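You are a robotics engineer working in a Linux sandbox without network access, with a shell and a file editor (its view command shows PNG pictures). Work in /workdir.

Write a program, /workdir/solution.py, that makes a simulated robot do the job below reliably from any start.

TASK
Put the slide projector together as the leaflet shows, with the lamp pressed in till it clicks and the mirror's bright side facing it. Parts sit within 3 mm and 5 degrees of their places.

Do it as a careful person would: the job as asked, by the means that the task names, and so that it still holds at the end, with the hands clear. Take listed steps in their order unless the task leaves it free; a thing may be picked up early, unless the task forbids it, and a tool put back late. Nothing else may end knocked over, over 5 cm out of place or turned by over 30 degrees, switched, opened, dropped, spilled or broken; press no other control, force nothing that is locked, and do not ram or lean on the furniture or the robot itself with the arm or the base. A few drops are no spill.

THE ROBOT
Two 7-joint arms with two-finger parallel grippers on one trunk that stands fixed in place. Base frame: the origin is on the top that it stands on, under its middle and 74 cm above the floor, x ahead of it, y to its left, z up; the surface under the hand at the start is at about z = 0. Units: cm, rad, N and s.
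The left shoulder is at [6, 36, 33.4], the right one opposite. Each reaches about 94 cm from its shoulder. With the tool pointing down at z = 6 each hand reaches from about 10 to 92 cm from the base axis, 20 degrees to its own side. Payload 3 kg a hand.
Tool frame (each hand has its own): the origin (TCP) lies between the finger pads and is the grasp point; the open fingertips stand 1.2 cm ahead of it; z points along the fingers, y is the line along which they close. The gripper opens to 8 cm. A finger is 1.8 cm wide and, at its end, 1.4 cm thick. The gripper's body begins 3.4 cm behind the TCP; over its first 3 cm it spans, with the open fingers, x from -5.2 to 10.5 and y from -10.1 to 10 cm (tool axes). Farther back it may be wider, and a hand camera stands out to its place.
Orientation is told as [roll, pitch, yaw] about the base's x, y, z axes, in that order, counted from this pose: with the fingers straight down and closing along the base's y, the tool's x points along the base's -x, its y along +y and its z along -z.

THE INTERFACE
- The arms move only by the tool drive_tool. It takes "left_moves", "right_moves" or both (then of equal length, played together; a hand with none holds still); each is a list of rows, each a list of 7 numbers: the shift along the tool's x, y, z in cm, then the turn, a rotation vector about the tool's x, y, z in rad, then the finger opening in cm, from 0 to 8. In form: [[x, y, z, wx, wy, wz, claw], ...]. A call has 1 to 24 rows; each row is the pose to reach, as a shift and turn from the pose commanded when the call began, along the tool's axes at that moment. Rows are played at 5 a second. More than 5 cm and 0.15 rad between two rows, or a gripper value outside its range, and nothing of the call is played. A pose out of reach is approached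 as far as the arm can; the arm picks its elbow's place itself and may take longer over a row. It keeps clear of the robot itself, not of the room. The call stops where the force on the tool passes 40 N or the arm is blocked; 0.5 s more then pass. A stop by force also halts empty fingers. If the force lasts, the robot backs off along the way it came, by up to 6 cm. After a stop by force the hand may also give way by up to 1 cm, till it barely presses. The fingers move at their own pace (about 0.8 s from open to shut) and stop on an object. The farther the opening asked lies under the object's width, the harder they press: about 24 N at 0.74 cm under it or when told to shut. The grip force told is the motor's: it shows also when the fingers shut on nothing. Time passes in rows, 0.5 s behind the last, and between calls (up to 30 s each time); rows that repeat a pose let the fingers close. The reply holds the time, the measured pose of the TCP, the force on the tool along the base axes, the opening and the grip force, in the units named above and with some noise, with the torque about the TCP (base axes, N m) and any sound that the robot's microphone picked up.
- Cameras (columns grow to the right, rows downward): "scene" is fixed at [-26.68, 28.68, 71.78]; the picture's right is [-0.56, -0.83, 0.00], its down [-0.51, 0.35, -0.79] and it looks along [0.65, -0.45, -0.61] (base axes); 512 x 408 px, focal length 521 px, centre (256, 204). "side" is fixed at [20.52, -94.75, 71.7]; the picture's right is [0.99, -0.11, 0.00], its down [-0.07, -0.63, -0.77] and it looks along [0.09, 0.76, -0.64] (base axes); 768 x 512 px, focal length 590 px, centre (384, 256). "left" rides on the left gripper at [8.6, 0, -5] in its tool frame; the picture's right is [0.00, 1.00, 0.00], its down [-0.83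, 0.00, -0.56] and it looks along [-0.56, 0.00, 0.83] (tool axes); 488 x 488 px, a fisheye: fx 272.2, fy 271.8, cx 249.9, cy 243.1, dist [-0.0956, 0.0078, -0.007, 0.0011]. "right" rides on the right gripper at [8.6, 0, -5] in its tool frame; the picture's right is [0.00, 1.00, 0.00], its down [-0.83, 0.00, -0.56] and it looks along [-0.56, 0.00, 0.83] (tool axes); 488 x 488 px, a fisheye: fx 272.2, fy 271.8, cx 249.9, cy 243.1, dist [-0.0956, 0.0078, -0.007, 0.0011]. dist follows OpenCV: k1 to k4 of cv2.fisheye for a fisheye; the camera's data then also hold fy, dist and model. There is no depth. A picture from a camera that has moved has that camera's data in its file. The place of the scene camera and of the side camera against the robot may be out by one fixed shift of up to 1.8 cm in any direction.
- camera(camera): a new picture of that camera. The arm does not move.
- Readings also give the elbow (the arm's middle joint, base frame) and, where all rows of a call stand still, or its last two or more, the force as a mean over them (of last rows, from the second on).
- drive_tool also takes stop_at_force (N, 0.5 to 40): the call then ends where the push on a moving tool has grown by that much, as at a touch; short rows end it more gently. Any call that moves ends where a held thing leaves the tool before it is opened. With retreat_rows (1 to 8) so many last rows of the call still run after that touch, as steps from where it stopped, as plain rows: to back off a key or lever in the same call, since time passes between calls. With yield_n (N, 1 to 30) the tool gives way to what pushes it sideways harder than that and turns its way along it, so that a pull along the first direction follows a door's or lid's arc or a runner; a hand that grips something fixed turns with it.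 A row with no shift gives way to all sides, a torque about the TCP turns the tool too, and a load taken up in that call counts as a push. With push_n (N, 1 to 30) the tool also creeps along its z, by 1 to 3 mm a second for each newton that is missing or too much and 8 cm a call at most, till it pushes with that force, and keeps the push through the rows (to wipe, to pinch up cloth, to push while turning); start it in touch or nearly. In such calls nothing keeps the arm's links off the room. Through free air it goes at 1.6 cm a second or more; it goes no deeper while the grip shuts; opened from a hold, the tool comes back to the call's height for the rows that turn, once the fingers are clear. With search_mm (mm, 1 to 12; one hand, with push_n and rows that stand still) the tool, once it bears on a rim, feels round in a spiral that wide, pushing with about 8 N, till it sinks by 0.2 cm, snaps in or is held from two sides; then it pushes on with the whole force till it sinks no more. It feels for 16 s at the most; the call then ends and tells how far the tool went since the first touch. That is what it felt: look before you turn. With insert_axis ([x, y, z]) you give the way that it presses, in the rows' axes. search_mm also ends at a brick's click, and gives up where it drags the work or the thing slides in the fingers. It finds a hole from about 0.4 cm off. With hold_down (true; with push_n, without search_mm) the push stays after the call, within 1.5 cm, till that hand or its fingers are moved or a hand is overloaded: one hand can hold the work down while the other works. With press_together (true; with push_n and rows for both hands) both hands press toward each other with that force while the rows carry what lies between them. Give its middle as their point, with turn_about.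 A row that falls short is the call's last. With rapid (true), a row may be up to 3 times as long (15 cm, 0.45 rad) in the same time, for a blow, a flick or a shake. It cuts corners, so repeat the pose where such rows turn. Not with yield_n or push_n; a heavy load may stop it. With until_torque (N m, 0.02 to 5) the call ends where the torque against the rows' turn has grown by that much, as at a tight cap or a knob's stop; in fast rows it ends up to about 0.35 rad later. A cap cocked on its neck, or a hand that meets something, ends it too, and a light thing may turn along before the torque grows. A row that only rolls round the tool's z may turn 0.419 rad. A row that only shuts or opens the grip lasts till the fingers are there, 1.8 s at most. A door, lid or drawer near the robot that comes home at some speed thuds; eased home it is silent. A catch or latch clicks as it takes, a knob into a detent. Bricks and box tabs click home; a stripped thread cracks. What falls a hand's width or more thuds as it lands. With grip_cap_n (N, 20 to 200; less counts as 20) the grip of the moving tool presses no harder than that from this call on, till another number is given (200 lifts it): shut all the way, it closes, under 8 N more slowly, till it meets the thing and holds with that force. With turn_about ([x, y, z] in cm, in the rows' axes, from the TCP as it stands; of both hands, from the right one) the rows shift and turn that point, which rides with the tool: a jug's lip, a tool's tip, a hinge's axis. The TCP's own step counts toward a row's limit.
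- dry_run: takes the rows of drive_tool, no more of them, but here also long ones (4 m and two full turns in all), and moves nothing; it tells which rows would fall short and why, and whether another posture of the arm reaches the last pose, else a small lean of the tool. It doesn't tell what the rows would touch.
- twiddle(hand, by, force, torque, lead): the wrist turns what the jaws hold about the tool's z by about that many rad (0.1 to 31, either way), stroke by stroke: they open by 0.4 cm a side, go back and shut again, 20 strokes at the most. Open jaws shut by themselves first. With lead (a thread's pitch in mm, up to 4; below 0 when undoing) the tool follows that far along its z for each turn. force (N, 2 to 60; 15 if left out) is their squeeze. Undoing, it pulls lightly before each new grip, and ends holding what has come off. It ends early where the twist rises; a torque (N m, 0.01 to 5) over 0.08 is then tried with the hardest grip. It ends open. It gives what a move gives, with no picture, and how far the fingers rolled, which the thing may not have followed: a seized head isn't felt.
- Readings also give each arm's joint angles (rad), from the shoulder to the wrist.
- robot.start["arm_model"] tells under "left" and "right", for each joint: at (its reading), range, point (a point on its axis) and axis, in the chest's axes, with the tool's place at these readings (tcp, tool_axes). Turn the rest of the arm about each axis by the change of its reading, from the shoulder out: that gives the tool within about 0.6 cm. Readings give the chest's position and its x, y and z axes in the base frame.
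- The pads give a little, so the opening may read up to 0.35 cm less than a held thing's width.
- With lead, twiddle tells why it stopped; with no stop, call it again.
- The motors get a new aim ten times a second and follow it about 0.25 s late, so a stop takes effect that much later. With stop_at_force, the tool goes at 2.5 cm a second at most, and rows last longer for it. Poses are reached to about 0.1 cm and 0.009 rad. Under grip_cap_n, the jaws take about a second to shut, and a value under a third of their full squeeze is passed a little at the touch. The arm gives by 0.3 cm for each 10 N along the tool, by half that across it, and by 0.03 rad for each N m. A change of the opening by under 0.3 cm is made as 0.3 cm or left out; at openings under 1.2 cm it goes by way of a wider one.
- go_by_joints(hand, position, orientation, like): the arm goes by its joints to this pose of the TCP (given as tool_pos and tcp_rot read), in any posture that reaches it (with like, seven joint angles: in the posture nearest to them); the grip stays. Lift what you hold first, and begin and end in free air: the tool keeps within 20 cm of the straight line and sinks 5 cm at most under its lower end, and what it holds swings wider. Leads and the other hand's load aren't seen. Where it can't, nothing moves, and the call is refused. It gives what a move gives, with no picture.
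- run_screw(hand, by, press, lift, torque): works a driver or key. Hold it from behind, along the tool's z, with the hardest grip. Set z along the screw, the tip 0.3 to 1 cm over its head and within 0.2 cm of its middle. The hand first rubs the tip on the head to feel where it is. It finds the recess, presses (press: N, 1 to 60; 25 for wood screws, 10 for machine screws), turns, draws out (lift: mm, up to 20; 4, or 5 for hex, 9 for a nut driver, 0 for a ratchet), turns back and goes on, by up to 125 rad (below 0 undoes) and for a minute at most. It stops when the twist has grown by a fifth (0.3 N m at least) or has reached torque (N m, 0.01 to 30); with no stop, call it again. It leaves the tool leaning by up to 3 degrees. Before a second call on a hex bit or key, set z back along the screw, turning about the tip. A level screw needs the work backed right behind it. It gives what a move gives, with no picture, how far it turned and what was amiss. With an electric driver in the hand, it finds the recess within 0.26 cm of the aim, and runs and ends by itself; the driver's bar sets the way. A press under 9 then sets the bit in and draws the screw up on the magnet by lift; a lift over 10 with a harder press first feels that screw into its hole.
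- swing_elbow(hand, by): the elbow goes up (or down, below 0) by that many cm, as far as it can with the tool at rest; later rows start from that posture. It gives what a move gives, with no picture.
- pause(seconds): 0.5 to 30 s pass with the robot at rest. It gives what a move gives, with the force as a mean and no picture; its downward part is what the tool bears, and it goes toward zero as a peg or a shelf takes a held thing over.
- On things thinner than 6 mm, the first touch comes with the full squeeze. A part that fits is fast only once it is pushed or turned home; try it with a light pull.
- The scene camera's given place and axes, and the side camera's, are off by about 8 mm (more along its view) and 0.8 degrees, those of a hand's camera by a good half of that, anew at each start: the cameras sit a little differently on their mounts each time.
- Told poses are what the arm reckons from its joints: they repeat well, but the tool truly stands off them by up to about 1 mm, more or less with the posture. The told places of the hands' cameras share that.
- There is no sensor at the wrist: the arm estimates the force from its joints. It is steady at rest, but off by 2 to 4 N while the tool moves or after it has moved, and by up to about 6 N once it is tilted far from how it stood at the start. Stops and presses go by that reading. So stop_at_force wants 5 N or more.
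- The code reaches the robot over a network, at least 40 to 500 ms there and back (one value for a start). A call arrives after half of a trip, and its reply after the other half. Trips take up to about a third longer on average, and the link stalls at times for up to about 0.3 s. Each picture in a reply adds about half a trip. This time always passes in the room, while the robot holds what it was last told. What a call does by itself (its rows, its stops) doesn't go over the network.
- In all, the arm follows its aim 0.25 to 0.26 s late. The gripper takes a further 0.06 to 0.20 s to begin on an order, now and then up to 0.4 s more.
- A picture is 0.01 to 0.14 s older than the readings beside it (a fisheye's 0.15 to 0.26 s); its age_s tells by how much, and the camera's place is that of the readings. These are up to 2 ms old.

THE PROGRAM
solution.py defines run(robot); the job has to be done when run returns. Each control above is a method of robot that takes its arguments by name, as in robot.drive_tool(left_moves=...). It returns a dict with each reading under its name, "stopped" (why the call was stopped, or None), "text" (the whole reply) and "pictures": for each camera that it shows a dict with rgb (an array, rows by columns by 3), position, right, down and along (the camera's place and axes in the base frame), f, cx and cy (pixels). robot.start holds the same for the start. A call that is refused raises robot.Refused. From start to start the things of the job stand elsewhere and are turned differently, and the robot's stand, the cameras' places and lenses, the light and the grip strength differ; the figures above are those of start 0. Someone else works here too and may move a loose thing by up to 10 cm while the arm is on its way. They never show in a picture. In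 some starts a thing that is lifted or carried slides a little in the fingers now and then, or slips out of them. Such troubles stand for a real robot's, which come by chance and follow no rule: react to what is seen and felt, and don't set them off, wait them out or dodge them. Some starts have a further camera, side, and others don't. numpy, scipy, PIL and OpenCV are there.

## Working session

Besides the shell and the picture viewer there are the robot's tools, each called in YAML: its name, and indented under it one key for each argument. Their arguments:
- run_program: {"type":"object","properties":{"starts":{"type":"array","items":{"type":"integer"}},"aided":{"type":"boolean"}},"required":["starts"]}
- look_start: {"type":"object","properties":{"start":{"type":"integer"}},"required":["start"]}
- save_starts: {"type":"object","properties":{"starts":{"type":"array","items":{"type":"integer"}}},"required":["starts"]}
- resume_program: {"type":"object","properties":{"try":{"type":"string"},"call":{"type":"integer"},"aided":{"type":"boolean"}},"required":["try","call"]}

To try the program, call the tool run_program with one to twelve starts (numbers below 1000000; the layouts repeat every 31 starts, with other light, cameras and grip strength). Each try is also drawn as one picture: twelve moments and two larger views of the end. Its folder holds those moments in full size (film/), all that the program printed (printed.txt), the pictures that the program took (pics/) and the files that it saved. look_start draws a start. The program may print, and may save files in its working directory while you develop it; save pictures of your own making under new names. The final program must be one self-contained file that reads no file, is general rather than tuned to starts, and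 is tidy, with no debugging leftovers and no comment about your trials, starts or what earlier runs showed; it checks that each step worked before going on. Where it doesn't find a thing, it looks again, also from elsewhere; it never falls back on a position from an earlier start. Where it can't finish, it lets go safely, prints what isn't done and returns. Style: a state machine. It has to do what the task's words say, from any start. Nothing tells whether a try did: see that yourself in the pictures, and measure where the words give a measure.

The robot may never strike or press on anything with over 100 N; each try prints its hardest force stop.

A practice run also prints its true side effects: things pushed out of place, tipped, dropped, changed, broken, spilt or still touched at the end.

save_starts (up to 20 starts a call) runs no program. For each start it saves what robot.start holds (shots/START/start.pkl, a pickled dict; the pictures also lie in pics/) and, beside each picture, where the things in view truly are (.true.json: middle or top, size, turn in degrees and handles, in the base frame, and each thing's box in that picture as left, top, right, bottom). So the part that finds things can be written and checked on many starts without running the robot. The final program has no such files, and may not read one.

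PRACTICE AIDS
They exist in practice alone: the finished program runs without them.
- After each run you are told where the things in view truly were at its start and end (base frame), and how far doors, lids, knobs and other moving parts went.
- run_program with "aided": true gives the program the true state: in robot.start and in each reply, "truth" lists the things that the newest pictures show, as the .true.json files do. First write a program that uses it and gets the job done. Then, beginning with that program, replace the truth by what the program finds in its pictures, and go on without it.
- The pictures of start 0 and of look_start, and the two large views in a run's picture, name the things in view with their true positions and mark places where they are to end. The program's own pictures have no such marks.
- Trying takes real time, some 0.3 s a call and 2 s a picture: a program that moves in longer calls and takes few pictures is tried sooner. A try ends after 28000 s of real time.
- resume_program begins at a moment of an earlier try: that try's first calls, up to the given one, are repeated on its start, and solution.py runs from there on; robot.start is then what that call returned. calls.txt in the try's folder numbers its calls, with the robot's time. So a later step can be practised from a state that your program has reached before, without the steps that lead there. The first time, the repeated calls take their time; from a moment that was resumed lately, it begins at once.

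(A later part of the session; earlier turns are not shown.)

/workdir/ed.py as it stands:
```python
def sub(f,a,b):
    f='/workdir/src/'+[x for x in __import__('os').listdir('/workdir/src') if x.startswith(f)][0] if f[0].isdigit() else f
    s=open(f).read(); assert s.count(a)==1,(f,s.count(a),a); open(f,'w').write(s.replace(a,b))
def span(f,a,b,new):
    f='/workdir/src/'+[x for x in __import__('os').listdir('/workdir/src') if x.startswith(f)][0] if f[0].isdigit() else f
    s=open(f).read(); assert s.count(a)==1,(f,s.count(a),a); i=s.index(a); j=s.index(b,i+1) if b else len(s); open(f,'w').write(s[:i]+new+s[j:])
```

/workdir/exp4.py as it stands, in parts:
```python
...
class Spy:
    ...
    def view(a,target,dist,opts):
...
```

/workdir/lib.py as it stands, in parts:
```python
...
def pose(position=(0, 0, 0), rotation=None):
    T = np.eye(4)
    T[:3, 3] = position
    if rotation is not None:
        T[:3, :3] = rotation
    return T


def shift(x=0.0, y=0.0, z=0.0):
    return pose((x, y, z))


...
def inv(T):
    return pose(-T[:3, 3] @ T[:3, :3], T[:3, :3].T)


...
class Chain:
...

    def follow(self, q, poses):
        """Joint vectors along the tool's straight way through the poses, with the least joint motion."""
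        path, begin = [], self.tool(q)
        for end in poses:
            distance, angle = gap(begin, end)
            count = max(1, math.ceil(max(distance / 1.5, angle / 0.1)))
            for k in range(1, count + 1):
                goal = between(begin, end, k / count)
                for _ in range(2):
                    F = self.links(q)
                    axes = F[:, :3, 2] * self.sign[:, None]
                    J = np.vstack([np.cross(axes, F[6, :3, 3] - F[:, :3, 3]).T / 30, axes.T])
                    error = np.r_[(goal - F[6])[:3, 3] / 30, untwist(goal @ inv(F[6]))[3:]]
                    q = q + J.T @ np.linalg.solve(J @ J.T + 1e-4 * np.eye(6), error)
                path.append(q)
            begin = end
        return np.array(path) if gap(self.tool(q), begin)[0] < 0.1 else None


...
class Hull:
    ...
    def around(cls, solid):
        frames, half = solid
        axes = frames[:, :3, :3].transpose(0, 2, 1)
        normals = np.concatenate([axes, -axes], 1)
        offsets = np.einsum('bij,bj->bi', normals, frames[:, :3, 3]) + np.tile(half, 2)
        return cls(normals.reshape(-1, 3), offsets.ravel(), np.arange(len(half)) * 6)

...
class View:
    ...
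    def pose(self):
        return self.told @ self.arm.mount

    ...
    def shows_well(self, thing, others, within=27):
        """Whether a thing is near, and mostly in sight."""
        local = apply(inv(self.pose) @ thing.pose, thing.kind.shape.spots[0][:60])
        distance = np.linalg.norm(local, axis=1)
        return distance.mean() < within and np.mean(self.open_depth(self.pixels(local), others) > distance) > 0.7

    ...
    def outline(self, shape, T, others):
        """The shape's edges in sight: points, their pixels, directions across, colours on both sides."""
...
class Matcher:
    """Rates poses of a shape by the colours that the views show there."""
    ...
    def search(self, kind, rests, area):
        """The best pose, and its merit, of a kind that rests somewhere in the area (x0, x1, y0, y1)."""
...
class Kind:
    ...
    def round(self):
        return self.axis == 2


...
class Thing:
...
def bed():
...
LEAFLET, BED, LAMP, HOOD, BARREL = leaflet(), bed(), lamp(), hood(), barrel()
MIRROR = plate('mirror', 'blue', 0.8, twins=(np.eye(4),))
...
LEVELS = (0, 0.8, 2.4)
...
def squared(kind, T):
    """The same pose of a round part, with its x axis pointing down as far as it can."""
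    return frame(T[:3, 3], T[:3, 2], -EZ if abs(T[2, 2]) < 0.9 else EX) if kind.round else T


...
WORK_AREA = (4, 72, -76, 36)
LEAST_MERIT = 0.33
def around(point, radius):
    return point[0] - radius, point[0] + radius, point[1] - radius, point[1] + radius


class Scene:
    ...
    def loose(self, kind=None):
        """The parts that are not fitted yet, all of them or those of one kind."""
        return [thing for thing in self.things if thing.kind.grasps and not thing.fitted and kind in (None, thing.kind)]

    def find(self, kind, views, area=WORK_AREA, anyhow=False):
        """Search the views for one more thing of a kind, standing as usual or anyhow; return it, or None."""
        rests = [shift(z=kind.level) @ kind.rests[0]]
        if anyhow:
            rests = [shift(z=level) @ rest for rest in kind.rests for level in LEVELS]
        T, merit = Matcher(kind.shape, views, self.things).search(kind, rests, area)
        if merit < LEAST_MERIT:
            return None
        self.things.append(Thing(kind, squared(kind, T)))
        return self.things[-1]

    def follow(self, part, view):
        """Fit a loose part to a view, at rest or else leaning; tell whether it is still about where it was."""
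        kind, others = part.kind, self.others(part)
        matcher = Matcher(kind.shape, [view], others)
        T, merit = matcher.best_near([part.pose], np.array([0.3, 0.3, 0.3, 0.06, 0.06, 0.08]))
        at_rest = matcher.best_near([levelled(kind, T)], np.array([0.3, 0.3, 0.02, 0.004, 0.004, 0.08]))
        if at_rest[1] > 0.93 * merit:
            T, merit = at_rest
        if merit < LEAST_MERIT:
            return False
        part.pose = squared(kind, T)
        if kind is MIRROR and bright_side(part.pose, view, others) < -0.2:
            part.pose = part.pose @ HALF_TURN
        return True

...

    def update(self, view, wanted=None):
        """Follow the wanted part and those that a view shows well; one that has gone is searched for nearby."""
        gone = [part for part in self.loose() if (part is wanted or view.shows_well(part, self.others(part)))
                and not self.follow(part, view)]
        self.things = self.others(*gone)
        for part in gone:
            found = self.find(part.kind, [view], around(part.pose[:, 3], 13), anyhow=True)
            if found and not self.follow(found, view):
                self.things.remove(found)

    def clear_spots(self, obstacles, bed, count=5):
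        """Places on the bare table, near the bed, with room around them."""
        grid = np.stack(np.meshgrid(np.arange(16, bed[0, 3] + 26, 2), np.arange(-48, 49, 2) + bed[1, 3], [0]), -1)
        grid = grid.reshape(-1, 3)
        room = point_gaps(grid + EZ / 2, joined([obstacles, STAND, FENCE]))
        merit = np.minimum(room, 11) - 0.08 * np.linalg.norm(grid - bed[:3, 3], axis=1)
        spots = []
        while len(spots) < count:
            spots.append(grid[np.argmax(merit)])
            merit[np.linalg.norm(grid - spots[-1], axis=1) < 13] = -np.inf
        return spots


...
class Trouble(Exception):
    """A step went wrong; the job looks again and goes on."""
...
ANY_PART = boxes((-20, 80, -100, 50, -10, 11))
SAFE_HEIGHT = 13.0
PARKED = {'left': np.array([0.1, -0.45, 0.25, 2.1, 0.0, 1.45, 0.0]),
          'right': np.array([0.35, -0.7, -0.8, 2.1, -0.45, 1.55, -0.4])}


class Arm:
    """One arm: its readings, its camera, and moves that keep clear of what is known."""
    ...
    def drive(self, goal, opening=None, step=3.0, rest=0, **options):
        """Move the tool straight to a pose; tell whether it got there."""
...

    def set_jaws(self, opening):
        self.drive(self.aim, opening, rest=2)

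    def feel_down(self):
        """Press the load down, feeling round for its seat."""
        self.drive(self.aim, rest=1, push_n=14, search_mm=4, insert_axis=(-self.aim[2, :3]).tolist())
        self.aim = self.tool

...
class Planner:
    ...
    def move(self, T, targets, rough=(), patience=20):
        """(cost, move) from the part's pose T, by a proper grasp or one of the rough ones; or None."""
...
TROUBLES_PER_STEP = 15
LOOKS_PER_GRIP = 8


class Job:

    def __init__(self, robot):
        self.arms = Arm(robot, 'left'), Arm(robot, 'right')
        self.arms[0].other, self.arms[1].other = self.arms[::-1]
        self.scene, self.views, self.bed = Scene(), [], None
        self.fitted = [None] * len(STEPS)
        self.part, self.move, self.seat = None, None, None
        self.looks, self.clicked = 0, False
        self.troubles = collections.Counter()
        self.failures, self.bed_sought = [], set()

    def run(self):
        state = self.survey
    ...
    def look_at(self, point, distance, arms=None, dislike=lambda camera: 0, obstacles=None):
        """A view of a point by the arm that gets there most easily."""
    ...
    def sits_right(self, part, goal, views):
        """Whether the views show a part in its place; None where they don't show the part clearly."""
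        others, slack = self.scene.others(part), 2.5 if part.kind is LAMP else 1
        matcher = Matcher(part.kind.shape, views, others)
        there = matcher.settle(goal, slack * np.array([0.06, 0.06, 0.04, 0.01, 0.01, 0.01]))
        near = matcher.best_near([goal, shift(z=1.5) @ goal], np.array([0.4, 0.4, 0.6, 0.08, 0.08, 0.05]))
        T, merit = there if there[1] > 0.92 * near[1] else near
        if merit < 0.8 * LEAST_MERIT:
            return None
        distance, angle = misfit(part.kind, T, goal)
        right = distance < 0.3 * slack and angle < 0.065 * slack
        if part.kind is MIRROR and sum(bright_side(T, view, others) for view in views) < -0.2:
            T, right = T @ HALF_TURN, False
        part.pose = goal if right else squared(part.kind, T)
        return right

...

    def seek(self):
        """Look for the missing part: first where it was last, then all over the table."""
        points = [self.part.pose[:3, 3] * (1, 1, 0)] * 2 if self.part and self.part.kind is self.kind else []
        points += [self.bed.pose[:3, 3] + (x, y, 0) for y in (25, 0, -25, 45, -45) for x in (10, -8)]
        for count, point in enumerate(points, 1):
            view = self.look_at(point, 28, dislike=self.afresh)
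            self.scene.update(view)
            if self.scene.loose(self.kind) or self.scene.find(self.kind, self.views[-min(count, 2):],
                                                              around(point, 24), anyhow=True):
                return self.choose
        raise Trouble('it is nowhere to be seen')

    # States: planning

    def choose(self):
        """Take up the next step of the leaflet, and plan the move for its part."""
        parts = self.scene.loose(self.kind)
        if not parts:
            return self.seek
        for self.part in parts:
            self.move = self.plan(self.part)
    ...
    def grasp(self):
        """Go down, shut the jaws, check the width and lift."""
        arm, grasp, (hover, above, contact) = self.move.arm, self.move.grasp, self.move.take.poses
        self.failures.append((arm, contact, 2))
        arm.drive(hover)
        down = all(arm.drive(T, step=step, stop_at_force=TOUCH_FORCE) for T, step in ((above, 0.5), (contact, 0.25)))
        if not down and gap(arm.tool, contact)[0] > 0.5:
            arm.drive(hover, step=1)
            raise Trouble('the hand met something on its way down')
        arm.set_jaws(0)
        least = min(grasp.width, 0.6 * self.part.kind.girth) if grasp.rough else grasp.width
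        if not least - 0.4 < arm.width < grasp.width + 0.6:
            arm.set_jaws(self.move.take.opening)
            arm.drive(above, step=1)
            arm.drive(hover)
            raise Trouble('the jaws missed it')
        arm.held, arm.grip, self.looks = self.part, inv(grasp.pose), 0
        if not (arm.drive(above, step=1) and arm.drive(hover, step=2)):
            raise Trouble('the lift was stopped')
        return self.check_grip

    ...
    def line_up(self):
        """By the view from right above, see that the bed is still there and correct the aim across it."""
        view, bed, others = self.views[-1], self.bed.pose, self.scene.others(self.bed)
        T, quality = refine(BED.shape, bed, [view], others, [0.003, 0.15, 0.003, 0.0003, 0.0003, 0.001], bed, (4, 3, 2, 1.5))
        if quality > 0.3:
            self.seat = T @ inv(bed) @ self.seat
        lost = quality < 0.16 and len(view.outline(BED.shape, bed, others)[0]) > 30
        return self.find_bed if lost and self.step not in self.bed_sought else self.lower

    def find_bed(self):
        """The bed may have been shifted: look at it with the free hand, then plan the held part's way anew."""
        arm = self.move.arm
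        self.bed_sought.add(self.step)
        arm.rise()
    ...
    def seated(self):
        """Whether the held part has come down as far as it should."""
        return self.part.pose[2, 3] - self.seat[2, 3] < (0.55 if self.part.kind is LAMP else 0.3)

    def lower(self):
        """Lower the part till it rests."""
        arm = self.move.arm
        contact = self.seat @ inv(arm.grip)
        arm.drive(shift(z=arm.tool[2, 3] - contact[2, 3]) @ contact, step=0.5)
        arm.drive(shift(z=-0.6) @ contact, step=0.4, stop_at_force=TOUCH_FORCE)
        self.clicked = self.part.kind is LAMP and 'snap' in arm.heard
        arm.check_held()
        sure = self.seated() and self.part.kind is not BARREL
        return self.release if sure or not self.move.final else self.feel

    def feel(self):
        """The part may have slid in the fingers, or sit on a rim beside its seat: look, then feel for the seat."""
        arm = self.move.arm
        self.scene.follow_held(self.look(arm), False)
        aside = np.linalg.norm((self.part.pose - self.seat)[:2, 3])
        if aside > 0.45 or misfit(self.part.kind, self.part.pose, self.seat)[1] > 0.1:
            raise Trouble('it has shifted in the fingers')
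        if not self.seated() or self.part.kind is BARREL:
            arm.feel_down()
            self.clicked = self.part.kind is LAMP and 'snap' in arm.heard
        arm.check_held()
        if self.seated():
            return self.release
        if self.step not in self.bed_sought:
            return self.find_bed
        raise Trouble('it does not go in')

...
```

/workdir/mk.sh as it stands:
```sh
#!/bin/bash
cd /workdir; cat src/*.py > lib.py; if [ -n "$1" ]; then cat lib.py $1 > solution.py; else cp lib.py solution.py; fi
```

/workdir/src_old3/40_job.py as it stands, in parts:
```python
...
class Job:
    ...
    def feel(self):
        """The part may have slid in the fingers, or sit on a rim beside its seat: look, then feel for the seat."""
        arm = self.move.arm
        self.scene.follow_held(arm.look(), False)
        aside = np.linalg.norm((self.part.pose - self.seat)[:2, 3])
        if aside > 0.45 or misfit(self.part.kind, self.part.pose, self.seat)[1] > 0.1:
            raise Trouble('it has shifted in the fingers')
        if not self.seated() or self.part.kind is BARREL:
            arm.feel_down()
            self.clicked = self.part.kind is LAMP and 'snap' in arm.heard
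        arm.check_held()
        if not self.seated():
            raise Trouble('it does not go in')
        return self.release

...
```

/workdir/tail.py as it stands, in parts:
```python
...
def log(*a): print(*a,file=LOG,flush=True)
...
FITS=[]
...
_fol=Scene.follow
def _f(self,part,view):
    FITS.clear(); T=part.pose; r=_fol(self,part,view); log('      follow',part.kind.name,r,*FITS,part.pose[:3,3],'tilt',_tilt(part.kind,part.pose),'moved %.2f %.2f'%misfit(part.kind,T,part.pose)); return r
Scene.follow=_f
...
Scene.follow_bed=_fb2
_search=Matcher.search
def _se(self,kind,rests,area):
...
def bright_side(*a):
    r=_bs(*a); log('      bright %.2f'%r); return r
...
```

```bash
cd /workdir && cat > /tmp/e.py <<'E'
import sys; sys.path.insert(0,'/workdir')
from ed import *
sub('30','''    def set_jaws(self, opening):
        self.drive(self.aim, opening, rest=2)
''','''    def set_jaws(self, opening, force=GRIP_FORCE):
        self.drive(self.aim, opening, rest=2, grip_cap_n=force)
''')
sub('30','''SAFE_HEIGHT = 13.0
''','''SAFE_HEIGHT = 13.0
# The parts are light, and a part that catches on something then slides in the fingers before harm is done.
GRIP_FORCE = 25
''')
sub('40','''        arm.set_jaws(0)
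        arm.drive(above, step=1.5)
        unloaded''','''        arm.set_jaws(0, force=200)
        arm.drive(above, step=1.5)
        unloaded''')
# scene: keep parts that are merely seen badly
span('28','    def find(self','    def follow(','''    def find(self, kind, views, area=WORK_AREA, anyhow=False, least=LEAST_MERIT):
        """Search the views for one more thing of a kind, standing as usual or anyhow; return it, or None."""
        rests = [shift(z=kind.level) @ kind.rests[0]]
        if anyhow:
            rests = [shift(z=level) @ rest for rest in kind.rests for level in LEVELS]
        T, merit = Matcher(kind.shape, views, self.things).search(kind, rests, area)
        if merit < least:
            return None
        self.things.append(Thing(kind, squared(kind, T)))
        return self.things[-1]

''')
sub('28','''    def follow(self, part, view):
        """Fit a loose part to a view, at rest or else leaning; tell whether it is still about where it was."""
        kind, others = part.kind, self.others(part)
        matcher = Matcher(kind.shape, [view], others)
''','''    def follow(self, part, views):
        """Fit a loose part to views, at rest or else leaning; tell whether it is still about where it was."""
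        kind, others = part.kind, self.others(part)
        matcher = Matcher(kind.shape, views, others)
''')
sub('28','''        if kind is MIRROR and bright_side(part.pose, view, others) < -0.2:''','''        if kind is MIRROR and sum(bright_side(part.pose, view, others) for view in views) < -0.2:''')
span('28','    def update(','    def clear_spots','''    def update(self, view, wanted=None):
        """Follow the wanted part and those that a view shows well; one that has gone is searched for nearby.

        Any but the wanted part is left where it was unless it is clearly seen elsewhere.
        """
        gone = [part for part in self.loose() if (part is wanted or view.shows_well(part, self.others(part)))
                and not self.follow(part, [view])]
        self.things = self.others(*gone)
        for part in gone:
            least = LEAST_MERIT if part is wanted else 1.3 * LEAST_MERIT
            found = self.find(part.kind, [view], around(part.pose[:, 3], 13), True, least)
            if not (found and self.follow(found, [view])):
                self.things = self.others(found) + ([] if part is wanted else [part])

''')
span('40','    def seek(','    # States: planning','''    def seek(self):
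        """Look for the missing part, first where it was last, then all over; a find must hold from a second side."""
        lost = self.part and self.part.kind is self.kind and not self.part.fitted
        points = [self.part.pose[:3, 3] * (1, 1, 0)] * 2 if lost else []
        points += [self.bed.pose[:3, 3] + (x, y, 0) for y in (25, 0, -25, 45, -45) for x in (10, -8)]
        views = []
        for point in points:
            views = [*views[-1:], self.look_at(point, 28, dislike=self.afresh)]
            self.scene.update(views[-1])
            found = self.scene.find(self.kind, views, around(point, 24), True, 0.85 * LEAST_MERIT)
            if found:
                closer = self.look_at(found.pose[:3, 3], 18, dislike=self.afresh)
                if self.scene.follow(found, [*views, closer]):
                    return self.choose
                self.scene.things.remove(found)
        raise Trouble('it is nowhere to be seen')

''')
sub('40','''        right = distance < 0.3 * slack and angle < 0.065 * slack
''','''        right = distance < 0.3 * slack and angle < 0.065 * slack
        if part.kind is BARREL and near[0][2, 2] < -0.03:  # its collar rides on the edge of the groove
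            T, right = near[0], False
''')
sub('40','''        sure = self.seated() and self.part.kind is not BARREL
        return self.release if sure or not self.move.final else self.feel
''','''        return self.release if self.seated() or not self.move.final else self.feel
''')
sub('40','''        if not self.seated() or self.part.kind is BARREL:
''','''        if not self.seated():
''')
sub('40','''            self.seat = T @ inv(bed) @ self.seat
        lost = quality < 0.16 and len(view.outline(BED.shape, bed, others)[0]) > 30
        return self.find_bed if lost and self.step not in self.bed_sought else self.lower
''','''            self.seat = T @ inv(bed) @ self.seat
        lost = quality < 0.16 and len(view.outline(BED.shape, bed, others)[0]) > 30
        if lost and self.step not in self.bed_sought:
            return self.find_bed
        if self.part.kind is BARREL:
            self.seat = self.seat @ shift(z=next(self.groove_aims))
        return self.lower
''')
sub('40','''        self.failures, self.bed_sought = [], set()
''','''        self.failures, self.bed_sought = [], set()
        self.groove_aims = itertools.cycle(GROOVE_AIMS)
''')
sub('40','''LOOKS_PER_GRIP = 8
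''','''LOOKS_PER_GRIP = 8
# The barrel's groove leaves little play, so each further attempt aims a little otherwise along the bed.
GROOVE_AIMS = (0, -0.15, 0.15, 0, -0.3, 0.3)
''')
sub('40','''        arm.held, arm.grip, self.looks = self.part, inv(grasp.pose), 0
''','''        lag = (inv(arm.tool) @ contact)[:3, 3] * (1, 0, 1)
        arm.held, arm.grip, self.looks = self.part, pose(lag) @ inv(grasp.pose), 0
''')
T='/workdir/tail.py'
sub(T,'''def _f(self,part,view):
    FITS.clear(); T=part.pose; r=_fol(self,part,view)''','''def _f(self,part,view):
    FITS.clear(); T=part.pose; r=_fol(self,part,view)''')
sub(T,"_search=Matcher.search",'''_dr=Arm.drive
def _d(self,goal,*a,**k):
    r=_dr(self,goal,*a,**k)
    if STATE[0] in('lower','grasp') and 'stop_at_force' in k: log('      lag',STATE[0],(goal-self.tool)[:2,3])
    return r
Arm.drive=_d
_search=Matcher.search''')
E
python /tmp/e.py && ./mk.sh tail.py && python -c "import solution" && rm -f log.txt
```

```text
(no output)
```

run_program:
  starts: [6,8,11,13,16,19]
  aided: true

```text
start 6: the program ran to its end; ended at 483 s after 289 calls; force stops 0; side effects: none; picture: runs/026_start6/film.png
truly, at the start (base frame, cm): lamp mirror middle [42.7, 16.5, 4.3], turned -90.0 degrees; condenser lens middle [42.7, 8.5, 4.3], turned -90.0 degrees; heat filter middle [33.7, 16.5, 4.3], turned -90.0 degrees; condenser lens middle [33.7, 8.5, 4.3], turned -90.0 degrees; slide carrier middle [24.7, 8.5, 4.3], turned -90.0 degrees; lens barrel middle [33.0, -53.7, 2.9], turned -156.0 degrees; lamp hood middle [15.2, -16.6, 5.1], turned 71.0 degrees; projector lamp middle [13.0, 9.6, 1.3], turned -48.0 degrees; projector leaflet middle [60.2, -15.0, 13.3], turned -90.0 degrees; projector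 bed middle [33.7, -15.0, 2.9], turned -90.0 degrees; projector glass board middle [33.7, 12.5, 1.1], turned -90.0 degrees
truly, at the end (base frame, cm): lamp mirror middle [33.7, -2.8, 5.9], turned -90.0 degrees; condenser lens middle [33.7, -10.2, 5.9], turned -90.0 degrees; heat filter middle [33.7, -13.7, 5.9], turned -90.0 degrees; condenser lens middle [33.7, -17.2, 5.9], turned -90.0 degrees; slide carrier middle [33.7, -21.2, 5.9], turned -90.0 degrees; lens barrel middle [33.7, -26.9, 5.4], turned -90.0 degrees; lamp hood middle [33.7, -10.2, 7.5], turned -90.0 degrees; projector lamp middle [33.7, -6.4, 5.8], turned 131.0 degrees
lamp: fitted
mirror: fitted
condenser: fitted
condenser: fitted
heat filter: fitted
hood: fitted
slide carrier: fitted
lens barrel: fitted
The projector is assembled.

start 8: the program ran to its end; ended at 520 s after 310 calls; force stops 0; side effects: none; picture: runs/026_start8/film.png
truly, at the start (base frame, cm): lamp mirror middle [42.0, 16.8, 4.3], turned -88.0 degrees; condenser lens middle [42.2, 8.8, 4.3], turned -88.0 degrees; heat filter middle [33.0, 16.5, 4.3], turned -88.0 degrees; condenser lens middle [33.3, 8.5, 4.3], turned -88.0 degrees; slide carrier middle [24.3, 8.3, 4.3], turned -88.0 degrees; lens barrel middle [16.1, -20.7, 2.1], turned -172.0 degrees; lamp hood middle [39.6, -49.6, 5.9], turned -54.0 degrees; projector lamp middle [42.7, 26.4, 1.3], turned 171.0 degrees; projector leaflet middle [61.0, -15.7, 13.3], turned -90.0 degrees; projector bed middle [33.7, -15.0, 2.9], turned -90.0 degrees; projector hood board middle [33.5, -47.0, 1.7], turned -88.0 degrees; projector glass board middle [33.1, 12.5, 1.1], turned -88.0 degrees
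truly, at the end (base frame, cm): lamp mirror middle [33.6, -2.8, 5.9], turned -90.0 degrees; condenser lens middle [33.7, -10.2, 5.9], turned -90.0 degrees; heat filter middle [33.7, -13.7, 5.9], turned -90.0 degrees; condenser lens middle [33.7, -17.2, 5.9], turned -90.0 degrees; slide carrier middle [33.7, -21.2, 5.9], turned -90.0 degrees; lens barrel middle [33.7, -26.9, 5.4], turned -91.0 degrees; lamp hood middle [33.7, -10.1, 7.5], turned -90.0 degrees; projector lamp middle [33.7, -6.4, 5.8], turned -19.0 degrees
truly, parts that move: record player platter turns from 0 (shut) to 360 (open) degrees: -0 at the start, -0 to -0 on the way, -0 at the end
lamp: fitted
mirror: it lies otherwise than planned for
mirror: fitted
condenser: fitted
condenser: fitted
heat filter: fitted
hood: fitted
slide carrier: fitted
lens barrel: fitted
The projector is assembled.

start 11: the program ran to its end; ended at 425 s after 264 calls; force stops 0; side effects: none; picture: runs/026_start11/film.png
truly, at the start (base frame, cm): lamp mirror middle [42.7, 6.5, 4.3], turned -90.0 degrees; condenser lens middle [42.7, -1.5, 4.3], turned -90.0 degrees; heat filter middle [33.7, 6.5, 4.3], turned -90.0 degrees; condenser lens middle [33.7, -1.5, 4.3], turned -90.0 degrees; slide carrier middle [24.7, -1.5, 4.3], turned -90.0 degrees; lens barrel middle [17.6, -61.4, 2.9], turned -6.0 degrees; lamp hood middle [42.2, -63.7, 5.8], turned -102.0 degrees; projector lamp middle [36.1, 17.2, 1.3], turned 64.0 degrees; projector hood board middle [31.0, -57.1, 1.7], turned -87.0 degrees; projector bed middle [33.7, -25.0, 2.9], turned -90.0 degrees; projector leaflet middle [60.7, -23.4, 13.3], turned -88.0 degrees; projector glass board middle [33.7, 2.5, 1.1], turned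 -90.0 degrees
truly, at the end (base frame, cm): lamp mirror middle [33.7, -12.8, 5.9], turned -90.0 degrees; condenser lens middle [33.6, -20.2, 5.9], turned -90.0 degrees; heat filter middle [33.6, -23.7, 5.9], turned -90.0 degrees; condenser lens middle [33.6, -27.2, 5.9], turned -90.0 degrees; slide carrier middle [33.6, -31.2, 5.9], turned -90.0 degrees; lens barrel middle [33.6, -36.9, 5.4], turned -90.0 degrees; lamp hood middle [33.7, -20.0, 7.5], turned -90.0 degrees; projector lamp middle [33.7, -16.4, 5.8], turned 63.0 degrees
lamp: fitted
mirror: fitted
condenser: fitted
condenser: fitted
heat filter: fitted
hood: fitted
slide carrier: fitted
lens barrel: fitted
The projector is assembled.

start 13: the program ran to its end; ended at 533 s after 319 calls; force stops 0; side effects: none; picture: runs/026_start13/film.png
truly, at the start (base frame, cm): lamp mirror middle [41.9, 12.5, 4.3], turned -88.0 degrees; condenser lens middle [42.2, 4.5, 4.3], turned -88.0 degrees; heat filter middle [32.9, 12.2, 4.3], turned -88.0 degrees; condenser lens middle [33.2, 4.2, 4.3], turned -88.0 degrees; slide carrier middle [24.2, 4.0, 4.3], turned -88.0 degrees; lens barrel middle [27.1, -46.7, 2.9], turned -31.0 degrees; lamp hood middle [44.6, -50.2, 5.8], turned 171.0 degrees; projector lamp middle [44.7, 8.6, 2.1], turned -26.0 degrees; projector leaflet middle [60.1, -20.5, 13.3], turned -89.0 degrees; projector bed middle [33.7, -20.0, 2.9], turned -90.0 degrees; projector hood board middle [31.6, -52.4, 1.7], turned -90.0 degrees; projector glass board middle [33.0, 8.2, 1.1], turned -88.0 degrees
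truly, at the end (base frame, cm): lamp mirror middle [33.6, -7.8, 5.9], turned -90.0 degrees; condenser lens middle [33.7, -15.2, 5.9], turned -90.0 degrees; heat filter middle [33.7, -18.7, 5.9], turned -90.0 degrees; condenser lens middle [33.7, -22.2, 5.9], turned -90.0 degrees; slide carrier middle [33.7, -26.2, 5.9], turned -90.0 degrees; lens barrel middle [33.7, -31.9, 5.4], turned -90.0 degrees; lamp hood middle [33.7, -15.0, 7.5], turned -90.0 degrees; projector lamp middle [33.7, -11.4, 5.8], turned -45.0 degrees
lamp: fitted
mirror: it lies otherwise than planned for
mirror: fitted
condenser: fitted
condenser: fitted
heat filter: fitted
hood: fitted
slide carrier: fitted
lens barrel: fitted
The projector is assembled.

start 16: the program ran to its end; ended at 681 s after 328 calls; force stops 0; side effects: none; picture: runs/026_start16/film.png
truly, at the start (base frame, cm): lamp mirror middle [42.7, 16.5, 4.3], turned -90.0 degrees; condenser lens middle [42.7, 8.5, 4.3], turned -90.0 degrees; heat filter middle [33.7, 16.5, 4.3], turned -90.0 degrees; condenser lens middle [33.7, 8.5, 4.3], turned -90.0 degrees; slide carrier middle [24.7, 8.5, 4.3], turned -90.0 degrees; lens barrel middle [21.4, -21.9, 2.1], turned -84.0 degrees; lamp hood middle [45.4, -51.2, 5.8], turned -50.0 degrees; projector lamp middle [19.3, 1.2, 1.3], turned -67.0 degrees; projector leaflet middle [60.2, -15.0, 13.3], turned -90.0 degrees; projector bed middle [33.7, -15.0, 2.9], turned -90.0 degrees; projector hood board middle [33.4, -45.5, 1.7], turned -87.0 degrees; projector glass board middle [33.7, 12.5, 1.1], turned -90.0 degrees
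truly, at the end (base frame, cm): lamp mirror middle [33.7, -2.8, 5.9], turned -90.0 degrees; condenser lens middle [33.7, -10.2, 5.9], turned -90.0 degrees; heat filter middle [33.6, -13.7, 5.9], turned -90.0 degrees; condenser lens middle [33.7, -17.2, 5.9], turned -90.0 degrees; slide carrier middle [33.7, -21.2, 5.9], turned -90.0 degrees; lens barrel middle [33.7, -26.9, 5.4], turned -90.0 degrees; lamp hood middle [33.7, -10.1, 7.5], turned -90.0 degrees; projector lamp middle [33.7, -6.4, 5.8], turned -36.0 degrees
lamp: fitted
mirror: fitted
condenser: fitted
condenser: fitted
heat filter: fitted
hood: fitted
slide carrier: fitted
lens barrel: it does not sit in its place
lens barrel: fitted
The projector is assembled.

start 19: the program ran to its end; ended at 559 s after 274 calls; force stops 0; side effects: none; picture: runs/026_start19/film.png
truly, at the start (base frame, cm): lamp mirror middle [41.7, 15.3, 4.3], turned -96.0 degrees; condenser lens middle [40.8, 7.3, 4.3], turned -96.0 degrees; heat filter middle [32.7, 16.2, 4.3], turned -96.0 degrees; condenser lens middle [31.9, 8.2, 4.3], turned -96.0 degrees; slide carrier middle [22.9, 9.2, 4.3], turned -96.0 degrees; lens barrel middle [27.0, -54.0, 2.9], turned -52.0 degrees; lamp hood middle [36.9, -48.0, 5.9], turned -96.0 degrees; projector lamp middle [46.6, -7.2, 1.3], turned 5.0 degrees; projector leaflet middle [59.9, -12.5, 13.3], turned -91.0 degrees; projector glass board middle [32.3, 12.2, 1.1], turned -96.0 degrees; projector hood board middle [30.9, -47.3, 1.7], turned -96.0 degrees; projector bed middle [33.7, -15.0, 2.9], turned -90.0 degrees
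truly, at the end (base frame, cm): lamp mirror middle [33.7, -2.8, 5.9], turned -90.0 degrees; condenser lens middle [33.6, -10.2, 5.9], turned -90.0 degrees; heat filter middle [33.6, -13.7, 5.9], turned -90.0 degrees; condenser lens middle [33.7, -17.2, 5.9], turned -90.0 degrees; slide carrier middle [33.7, -21.2, 5.9], turned -90.0 degrees; lens barrel middle [33.7, -26.9, 5.4], turned -90.0 degrees; lamp hood middle [33.7, -10.0, 7.5], turned -90.0 degrees; projector lamp middle [33.7, -6.4, 5.8], turned -16.0 degrees
truly, parts that move: record player platter turns from 0 (shut) to 360 (open) degrees: -0 at the start, -0 to -0 on the way, -0 at the end
lamp: fitted
mirror: it lies otherwise than planned for
mirror: fitted
condenser: fitted
condenser: fitted
heat filter: fitted
hood: fitted
slide carrier: fitted
lens barrel: fitted
The projector is assembled.
```

```bash
cd /workdir && python sts.py "." 026 | cut -c1-170 | grep -v "^   \(conden\|heat\|slide\).*ST[0-9./]*$" ; python - <<'E'
import glob,re,numpy as np
for st in('lower','grasp'):
    L=np.array([[float(x) for x in re.search(r'\[(.*)\]',l)[1].split()] for f in glob.glob('/workdir/runs/026*/log.txt') for l in open(f) if 'lag '+st in l])
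    print(st,len(L),L.mean(0).round(2),L.std(0).round(2),np.abs(L).max(0))
E
grep -h -B4 "HEARD snap" runs/026*/log.txt | grep drive | sed 's/  */ /g; s/\[ /[/g' | cut -c1-100 | awk 'NR%5>=4||NR%5==0'; grep -B5 "TROUBLE it lies" runs/026*/log.txt | grep "follow mirror\|bright" | sed 's/  */ /g' | cut -c1-150
```

```text
026_start11
   lamp rf H.60/.62(0.12,0.01) H.62/.63(0.06,0.01) B.13 ^.10 ST.43/.45
   mirror lf H.68/.68(0.04,0.02) H.68/.69(0.03,0.00) B0 ^-.01 ST.65/.66
   hood rf H.60/.60(0.05,0.00) H.48/.48(0.02,0.00) B0 ^.07 ST.60/.61
   lens b rf H.38/.42(0.09,0.01) H.34/.35(0.09,0.01) B.06 ^.02 ST.50/.50 ST.66/.66 ST.67/.68 ST.47/.50
026_start13
   lamp lrR H.56/.59(0.13,0.02) H.56/.56(0.10,0.00) ^.18
   lamp lf H.61/.61(0.10,0.02) H.52/.55(0.07,0.01) B0 ^.17 ST.42/.44
   mirror rf !it lies otherwise 
   mirror lf H.70/.71(0.07,0.02) H.70/.70(0.02,0.00) B.07 ^.03 ST.66/.67
   hood rf H.49/.49(0.10,0.01) H.51/.51(0.18,0.01) B-.11 ^.09 ST.61/.62
   lens b rr H.45/.48(0.13,0.01) H.43/.46(0.07,0.01) ^.10
   lens b rf H.31/.39(0.18,0.02) H.36/.36(0.03,0.00) B-.06 ^.08 ST.52/.54 ST.63/.63 ST.66/.71 ST.53/.54
026_start16
   lamp lr H.53/.56(0.09,0.00) H.56/.57(0.04,0.00) ^.11
   lamp lf H.66/.66(0.07,0.01) H.52/.52(0.05,0.01) B0 ^.15 ST.43/.44
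   mirror lf H.69/.69(0.05,0.02) H.73/.73(0.02,0.00) B.1 ^.02 ST.67/.67
   hood rf H.50/.50(0.15,0.01) H.52/.52(0.08,0.00) B-.09 ^.04 ST.60/.61
   lens b lrR H.44/.45(0.06,0.01) H.34/.35(0.04,0.01) ^.00
   lens b lf H.36/.36(0.11,0.01) H.37/.37(0.03,0.00) B.12 ^1.45 feel H.36/.37(0.03,0.03) ^-.44 SN.13/.21 SF.15/.34 SF.15/.36 !it does not sit in
   lens b rf H.28/.35(0.15,0.08) H.34/.34(0.03,0.00) B-.03 ^-.00 ST.54/.56 ST.64/.65 ST.71/.71 ST.55/.56
026_start19
   lamp lrR H.37/.42(0.04,0.00) H.45/.47(0.05,0.00) ^.07
   lamp lf H.62/.62(0.07,0.02) H.53/.54(0.07,0.01) B0 ^.09 ST.44/.45
   mirror rf !it lies otherwise 
   mirror lf H.70/.70(0.01,0.02) H.71/.70(0.02,0.00) B.05 ^-.05 ST.65/.67
   hood rf H.42/.44(0.11,0.01) H.40/.41(0.03,0.01) B0 ^.02 ST.52/.54
   lens b rf H.35/.37(0.03,0.01) H.33/.35(0.07,0.01) B-.06 ^.08 ST.51/.53 ST.65/.66 ST.69/.70 ST.55/.55
026_start6
   lamp rrR H.41/.47(0.18,0.01) H.45/.48(0.22,0.01) ^.18
   lamp rf H.61/.62(0.09,0.01) H.49/.52(0.15,0.01) B.17 ^.06 ST.41/.42
   mirror lf H.66/.65(0.10,0.02) H.68/.68(0.04,0.01) B0 ^.06 ST.65/.65
   hood lf H.41/.43(0.13,0.00) H.52/.52(0.03,0.00) B.01 ^.05 ST.61/.61
   lens b rf H.29/.36(0.13,0.03) H.32/.33(0.08,0.01) B.07 ^.00 ST.51/.55 ST.62/.62 ST.70/.69 ST.51/.53
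026_start8
   lamp lrR H.53/.55(0.07,0.01) H.53/.53(0.05,0.00) ^.12
   lamp lf H.63/.63(0.08,0.01) H.49/.51(0.04,0.01) B.01 ^.08 ST.45/.46
   mirror rf !it lies otherwise 
   mirror lf H.70/.70(0.07,0.02) H.72/.72(0.02,0.01) B-.06 ^.01 ST.65/.66
   hood rf H.49/.49(0.07,0.01) H.48/.49(0.06,0.00) B0 ^.07 ST.55/.55
   lens b lrR H.24/.40(0.25,0.14) H.38/.39(0.07,0.00) ^.07
   lens b lf H.37/.37(0.12,0.02) H.36/.36(0.04,0.01) B-.04 ^.00 ST.51/.51 ST.59/.60 ST.64/.63 ST.49/.52
lower 57 [-0.02  0.02] [0.03 0.04] [0.11 0.13]
grasp 114 [-0.  0.] [0.03 0.03] [0.08 0.08]
 #79 drive l t139 [33.74 -16.52 10.46] F [-0. 2. 18.] w 0.0 
 #80 drive l t140 [33.7 -16.46 10.37] F [0. 1. 19.] w 0.0 HEARD snap
 #101 drive l t182 [33.62 -11.52 10.45] F [1. 1. 13.] w 0.0 
 #102 drive l t183 [33.66 -11.47 10.35] F [-1. 3. 16.] w 0.0 HEARD snap
 #91 drive l t197 [33.68 -6.55 10.49] F [0. 2. 16.] w 0.0 
 #92 drive l t198 [33.67 -6.52 10.4 ] F [3. 2. 18.] w 0.0 HEARD snap
 #103 drive l t189 [33.74 -6.42 10.45] F [-2. 2. 3.] w 0.0 
 #104 drive l t190 [33.73 -6.54 10.46] F [-1. 2. 7.] w 0.0 
 #89 drive l t160 [33.68 -6.37 10.54] F [-0. -0. -0.] w 0.0 
 #90 drive l t161 [33.7 -6.37 10.44] F [-0. -0. 2.] w 0.0 
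runs/026_start13/log.txt- bright -0.91
runs/026_start13/log.txt- follow mirror True 0.65 0.65 [41.75 12.41 3.8 ] tilt 0.00 moved 0.17 3.13
runs/026_start19/log.txt- follow mirror True 0.65 0.64 [41.54 15.39 3.8 ] tilt 0.00 moved 0.25 3.13
runs/026_start8/log.txt- bright -0.85
runs/026_start8/log.txt- follow mirror True 0.66 0.66 [42.03 16.94 3.8 ] tilt 0.00 moved 0.19 3.12
```

```bash
cd /workdir && awk '/^choose lens/{f=1} f' runs/026_start16/log.txt | grep -v "go_by\|lag" | sed 's/  */ /g; s/array//g; s/\[ /[/g; s/ \]/]/g' | cut -c1-190 | sed -n '30,100p'; grep "  bed " runs/026_start16/log.txt | cut -c1-60
```

```text
 #262 drive l t541 [15.92 -15.1 2.17] F [-1. -1. 2.] w 7.83 
 #263 drive l t544 [15.91 -15.01 15.27] F [-0. -0. -3.] w 7.83 
choose lens barrel cpu 58
 move lens barrel left final w 4.3 [-0.19 0. 2.6] [0.97 0. -0.26] take [14.16 -13.28 2.34] [0.18 -0.18 -0.97] 6.1 put [33.58 -29.57 5.61] [-0. 0.26 -0.97] 5.3
approach lens barrel cpu 59
 #266 drive l t552 [14.18 -13.29 15.34] F [0. 0. 1.] w 6.23 
 #267 drive l t553 [14.18 -13.29 15.34] F [0. 0. 1.] w 6.23 
 view 44
 follow lens barrel True 0.54 0.52 [16.04 -15.11 2.15] tilt 0.00 moved 0.04 0.00
grasp lens barrel cpu 59
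 #270 drive l t555 [14.18 -13.29 15.34] F [0. 0. 1.] w 6.23 
 #271 drive l t561 [14.19 -13.3 4.31] F [-1. -1. 2.] w 6.23 
 #272 drive l t564 [14.25 -13.33 2.36] F [-1. 0. 2.] w 6.23 
 #273 drive l t566 [14.24 -13.34 2.37] F [-1. -0. 2.] w 4.29 
 #274 drive l t567 [14.17 -13.25 4.33] F [1. -1. -2.] w 4.29 
 #275 drive l t569 [14.25 -13.19 15.39] F [1. -0. -2.] w 4.29 
check_grip lens barrel cpu 59
 #276 drive l t570 [14.22 -13.21 15.36] F [1. -0. -2.] w 4.29 
 view 45
 held True 0.36 0.36 0.36 [0.11 0.02 -0.11 -0. -0.01 0.]
carry lens barrel cpu 60
check_grip lens barrel cpu 60
 #281 drive l t581 [33.59 -29.54 15.39] F [-0. 2. -3.] w 4.29 
 view 46
 held True 0.37 0.37 0.37 [-0.02 0.03 -0. 0. -0. -0.]
line_up lens barrel cpu 61
 bedfit [0.12 -0.]
lower lens barrel cpu 62
 #283 drive l t584 [33.69 -29.51 15.4] F [-0. 1. -3.] w 4.29 
 #284 drive l t590 [33.67 -29.56 6.96] F [1. 1. 0.] w 4.29 TOUCH 
 above 1.45
feel lens barrel cpu 62
 #285 drive l t591 [33.67 -29.55 6.96] F [1. 1. 0.] w 4.29 
 view 47
 held True 0.36 0.37 0.37 [-0.02 -0.03 0.02 0. -0.03 -0.]
 #287 drive l t598 [33.71 -29.74 4.97] F [-0. 2. 1.] w 4.29 STOP it sank and bears again, or is held from two sides; the commanded pose is now the measure 
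 above -0.44
release lens barrel cpu 63
 #288 drive l t599 [33.71 -29.74 4.96] F [-1. 2. 1.] w 5.28 
 #289 drive l t602 [33.69 -29.71 15.32] F [-1. 1. -1.] w 5.28 
inspect lens barrel cpu 63
 #290 drive l t603 [33.7 -29.73 15.34] F [-1. 1. -0.] w 5.28 
 view 48
 sits lens barrel None 0.13 0.21 [-0. 0.03 0.04 -0. 0. 0.] [0. 0. 0. -0. 0. 0.]
 #295 drive r t613 [42.45 -33.18 20.23] F [-1. 1. 0.] w 7.94 
 view 49
 follow_bed 2 [33.58 -15.12 0.02] -1.572 same
 sits lens barrel False 0.15 0.34 [0. 0.01 0.03 -0. 0. 0.] [-0. -0.09 0.75 -0.04 0.31 -0.01]
 #298 drive r t620 [36.68 -24.48 16.45] F [-1. -0. 0.] w 7.94 
 view 50
 follow_bed 3 [33.58 -15.12 0.02] -1.572 same
 sits lens barrel False 0.15 0.36 [0. 0. 0.03 -0. 0. 0.] [-0.09 -0.09 0.79 -0.05 0.3 -0.01]
TROUBLE it does not sit in its place
recover lens barrel cpu 66
choose lens barrel cpu 66
 move lens barrel right final w 4.3 [-0.69 0. 2.6] [0.97 0. -0.26] take [33.79 -30.43 5.39] [-0.27 0.51 -0.82] 6.1 put [33.92 -29.57 6.02] [-0.48 0.26 -0.84] 5.3
approach lens barrel cpu 67
 #302 drive r t630 [33.76 -30.4 15.95] F [-0. 1. -0.] w 6.08 
 #303 drive r t631 [33.76 -30.41 15.95] F [-0. 1. -0.] w 6.08 
 view 51
 follow lens barrel True 0.37 0.22 [33.53 -27.71 5.78] tilt 0.46 moved 0.27 0.17
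grasp lens barrel cpu 67
 #306 drive r t634 [33.79 -30.34 15.77] F [-1. 2. 1.] w 6.08 
 #307 drive r t639 [33.79 -30.29 7.19] F [-1. 1. 2.] w 6.08 
 #308 drive r t642 [33.75 -30.29 5.21] F [-1. 1. 4.] w 6.08 
 #309 drive r t644 [33.76 -30.3 5.21] F [-1. 1. 4.] w 4.33 
 #310 drive r t645 [33.77 -30.32 7.22] F [-0. 2. 1.] w 4.33 
 #311 drive r t647 [33.73 -30.32 15.73] F [-1. 1. -0.] w 4.33 
check_grip lens barrel cpu 67
 #312 drive r t648 [33.75 -30.32 15.71] F [-1. 1. -0.] w 4.33 
 view 52
   bed [ 33.58 -15.12   0.02] -1.5718 [array([-0.58,  0.26, 
```

```bash
cd /workdir && cat > /tmp/e.py <<'E'
import sys; sys.path.insert(0,'/workdir')
from ed import *
sub('40','''        return self.release if self.seated() or not self.move.final else self.feel
''','''        sure = self.seated() and self.part.kind is not BARREL
        return self.release if sure or not self.move.final else self.feel
''')
sub('40','''        return self.part.pose[2, 3] - self.seat[2, 3] < (0.55''','''        return -0.35 < self.part.pose[2, 3] - self.seat[2, 3] < (0.55''')
sub('40','''        """The part may have slid in the fingers, or sit on a rim beside its seat: look, then feel for the seat."""
''','''        """The part may have slid in the fingers, or sit on a rim beside its seat: look, then feel for the seat.

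        The barrel would only tip under the push, so it is lifted and aimed anew instead.
        """
''')
sub('40','''        if not self.seated():
            arm.feel_down()''','''        if not self.seated() and self.part.kind is not BARREL:
            arm.feel_down()''')
sub('40','''        if self.step not in self.bed_sought:
            return self.find_bed
        raise Trouble('it does not go in')''','''        if self.looks > 3 and self.step not in self.bed_sought:
            return self.find_bed
        raise Trouble('it does not go in')''')
sub('40','(0, -0.15, 0.15, 0, -0.3, 0.3)','(0, -0.15, 0.15, -0.3, 0.3)')
sub('40','LOOKS_PER_GRIP = 8','LOOKS_PER_GRIP = 10')
span('/workdir/tail.py','_dr=Arm.drive','_search=Matcher.search','')
E
python /tmp/e.py && ./mk.sh tail.py && python -c "import solution" && rm -f log.txt
```

```text
(no output)
```

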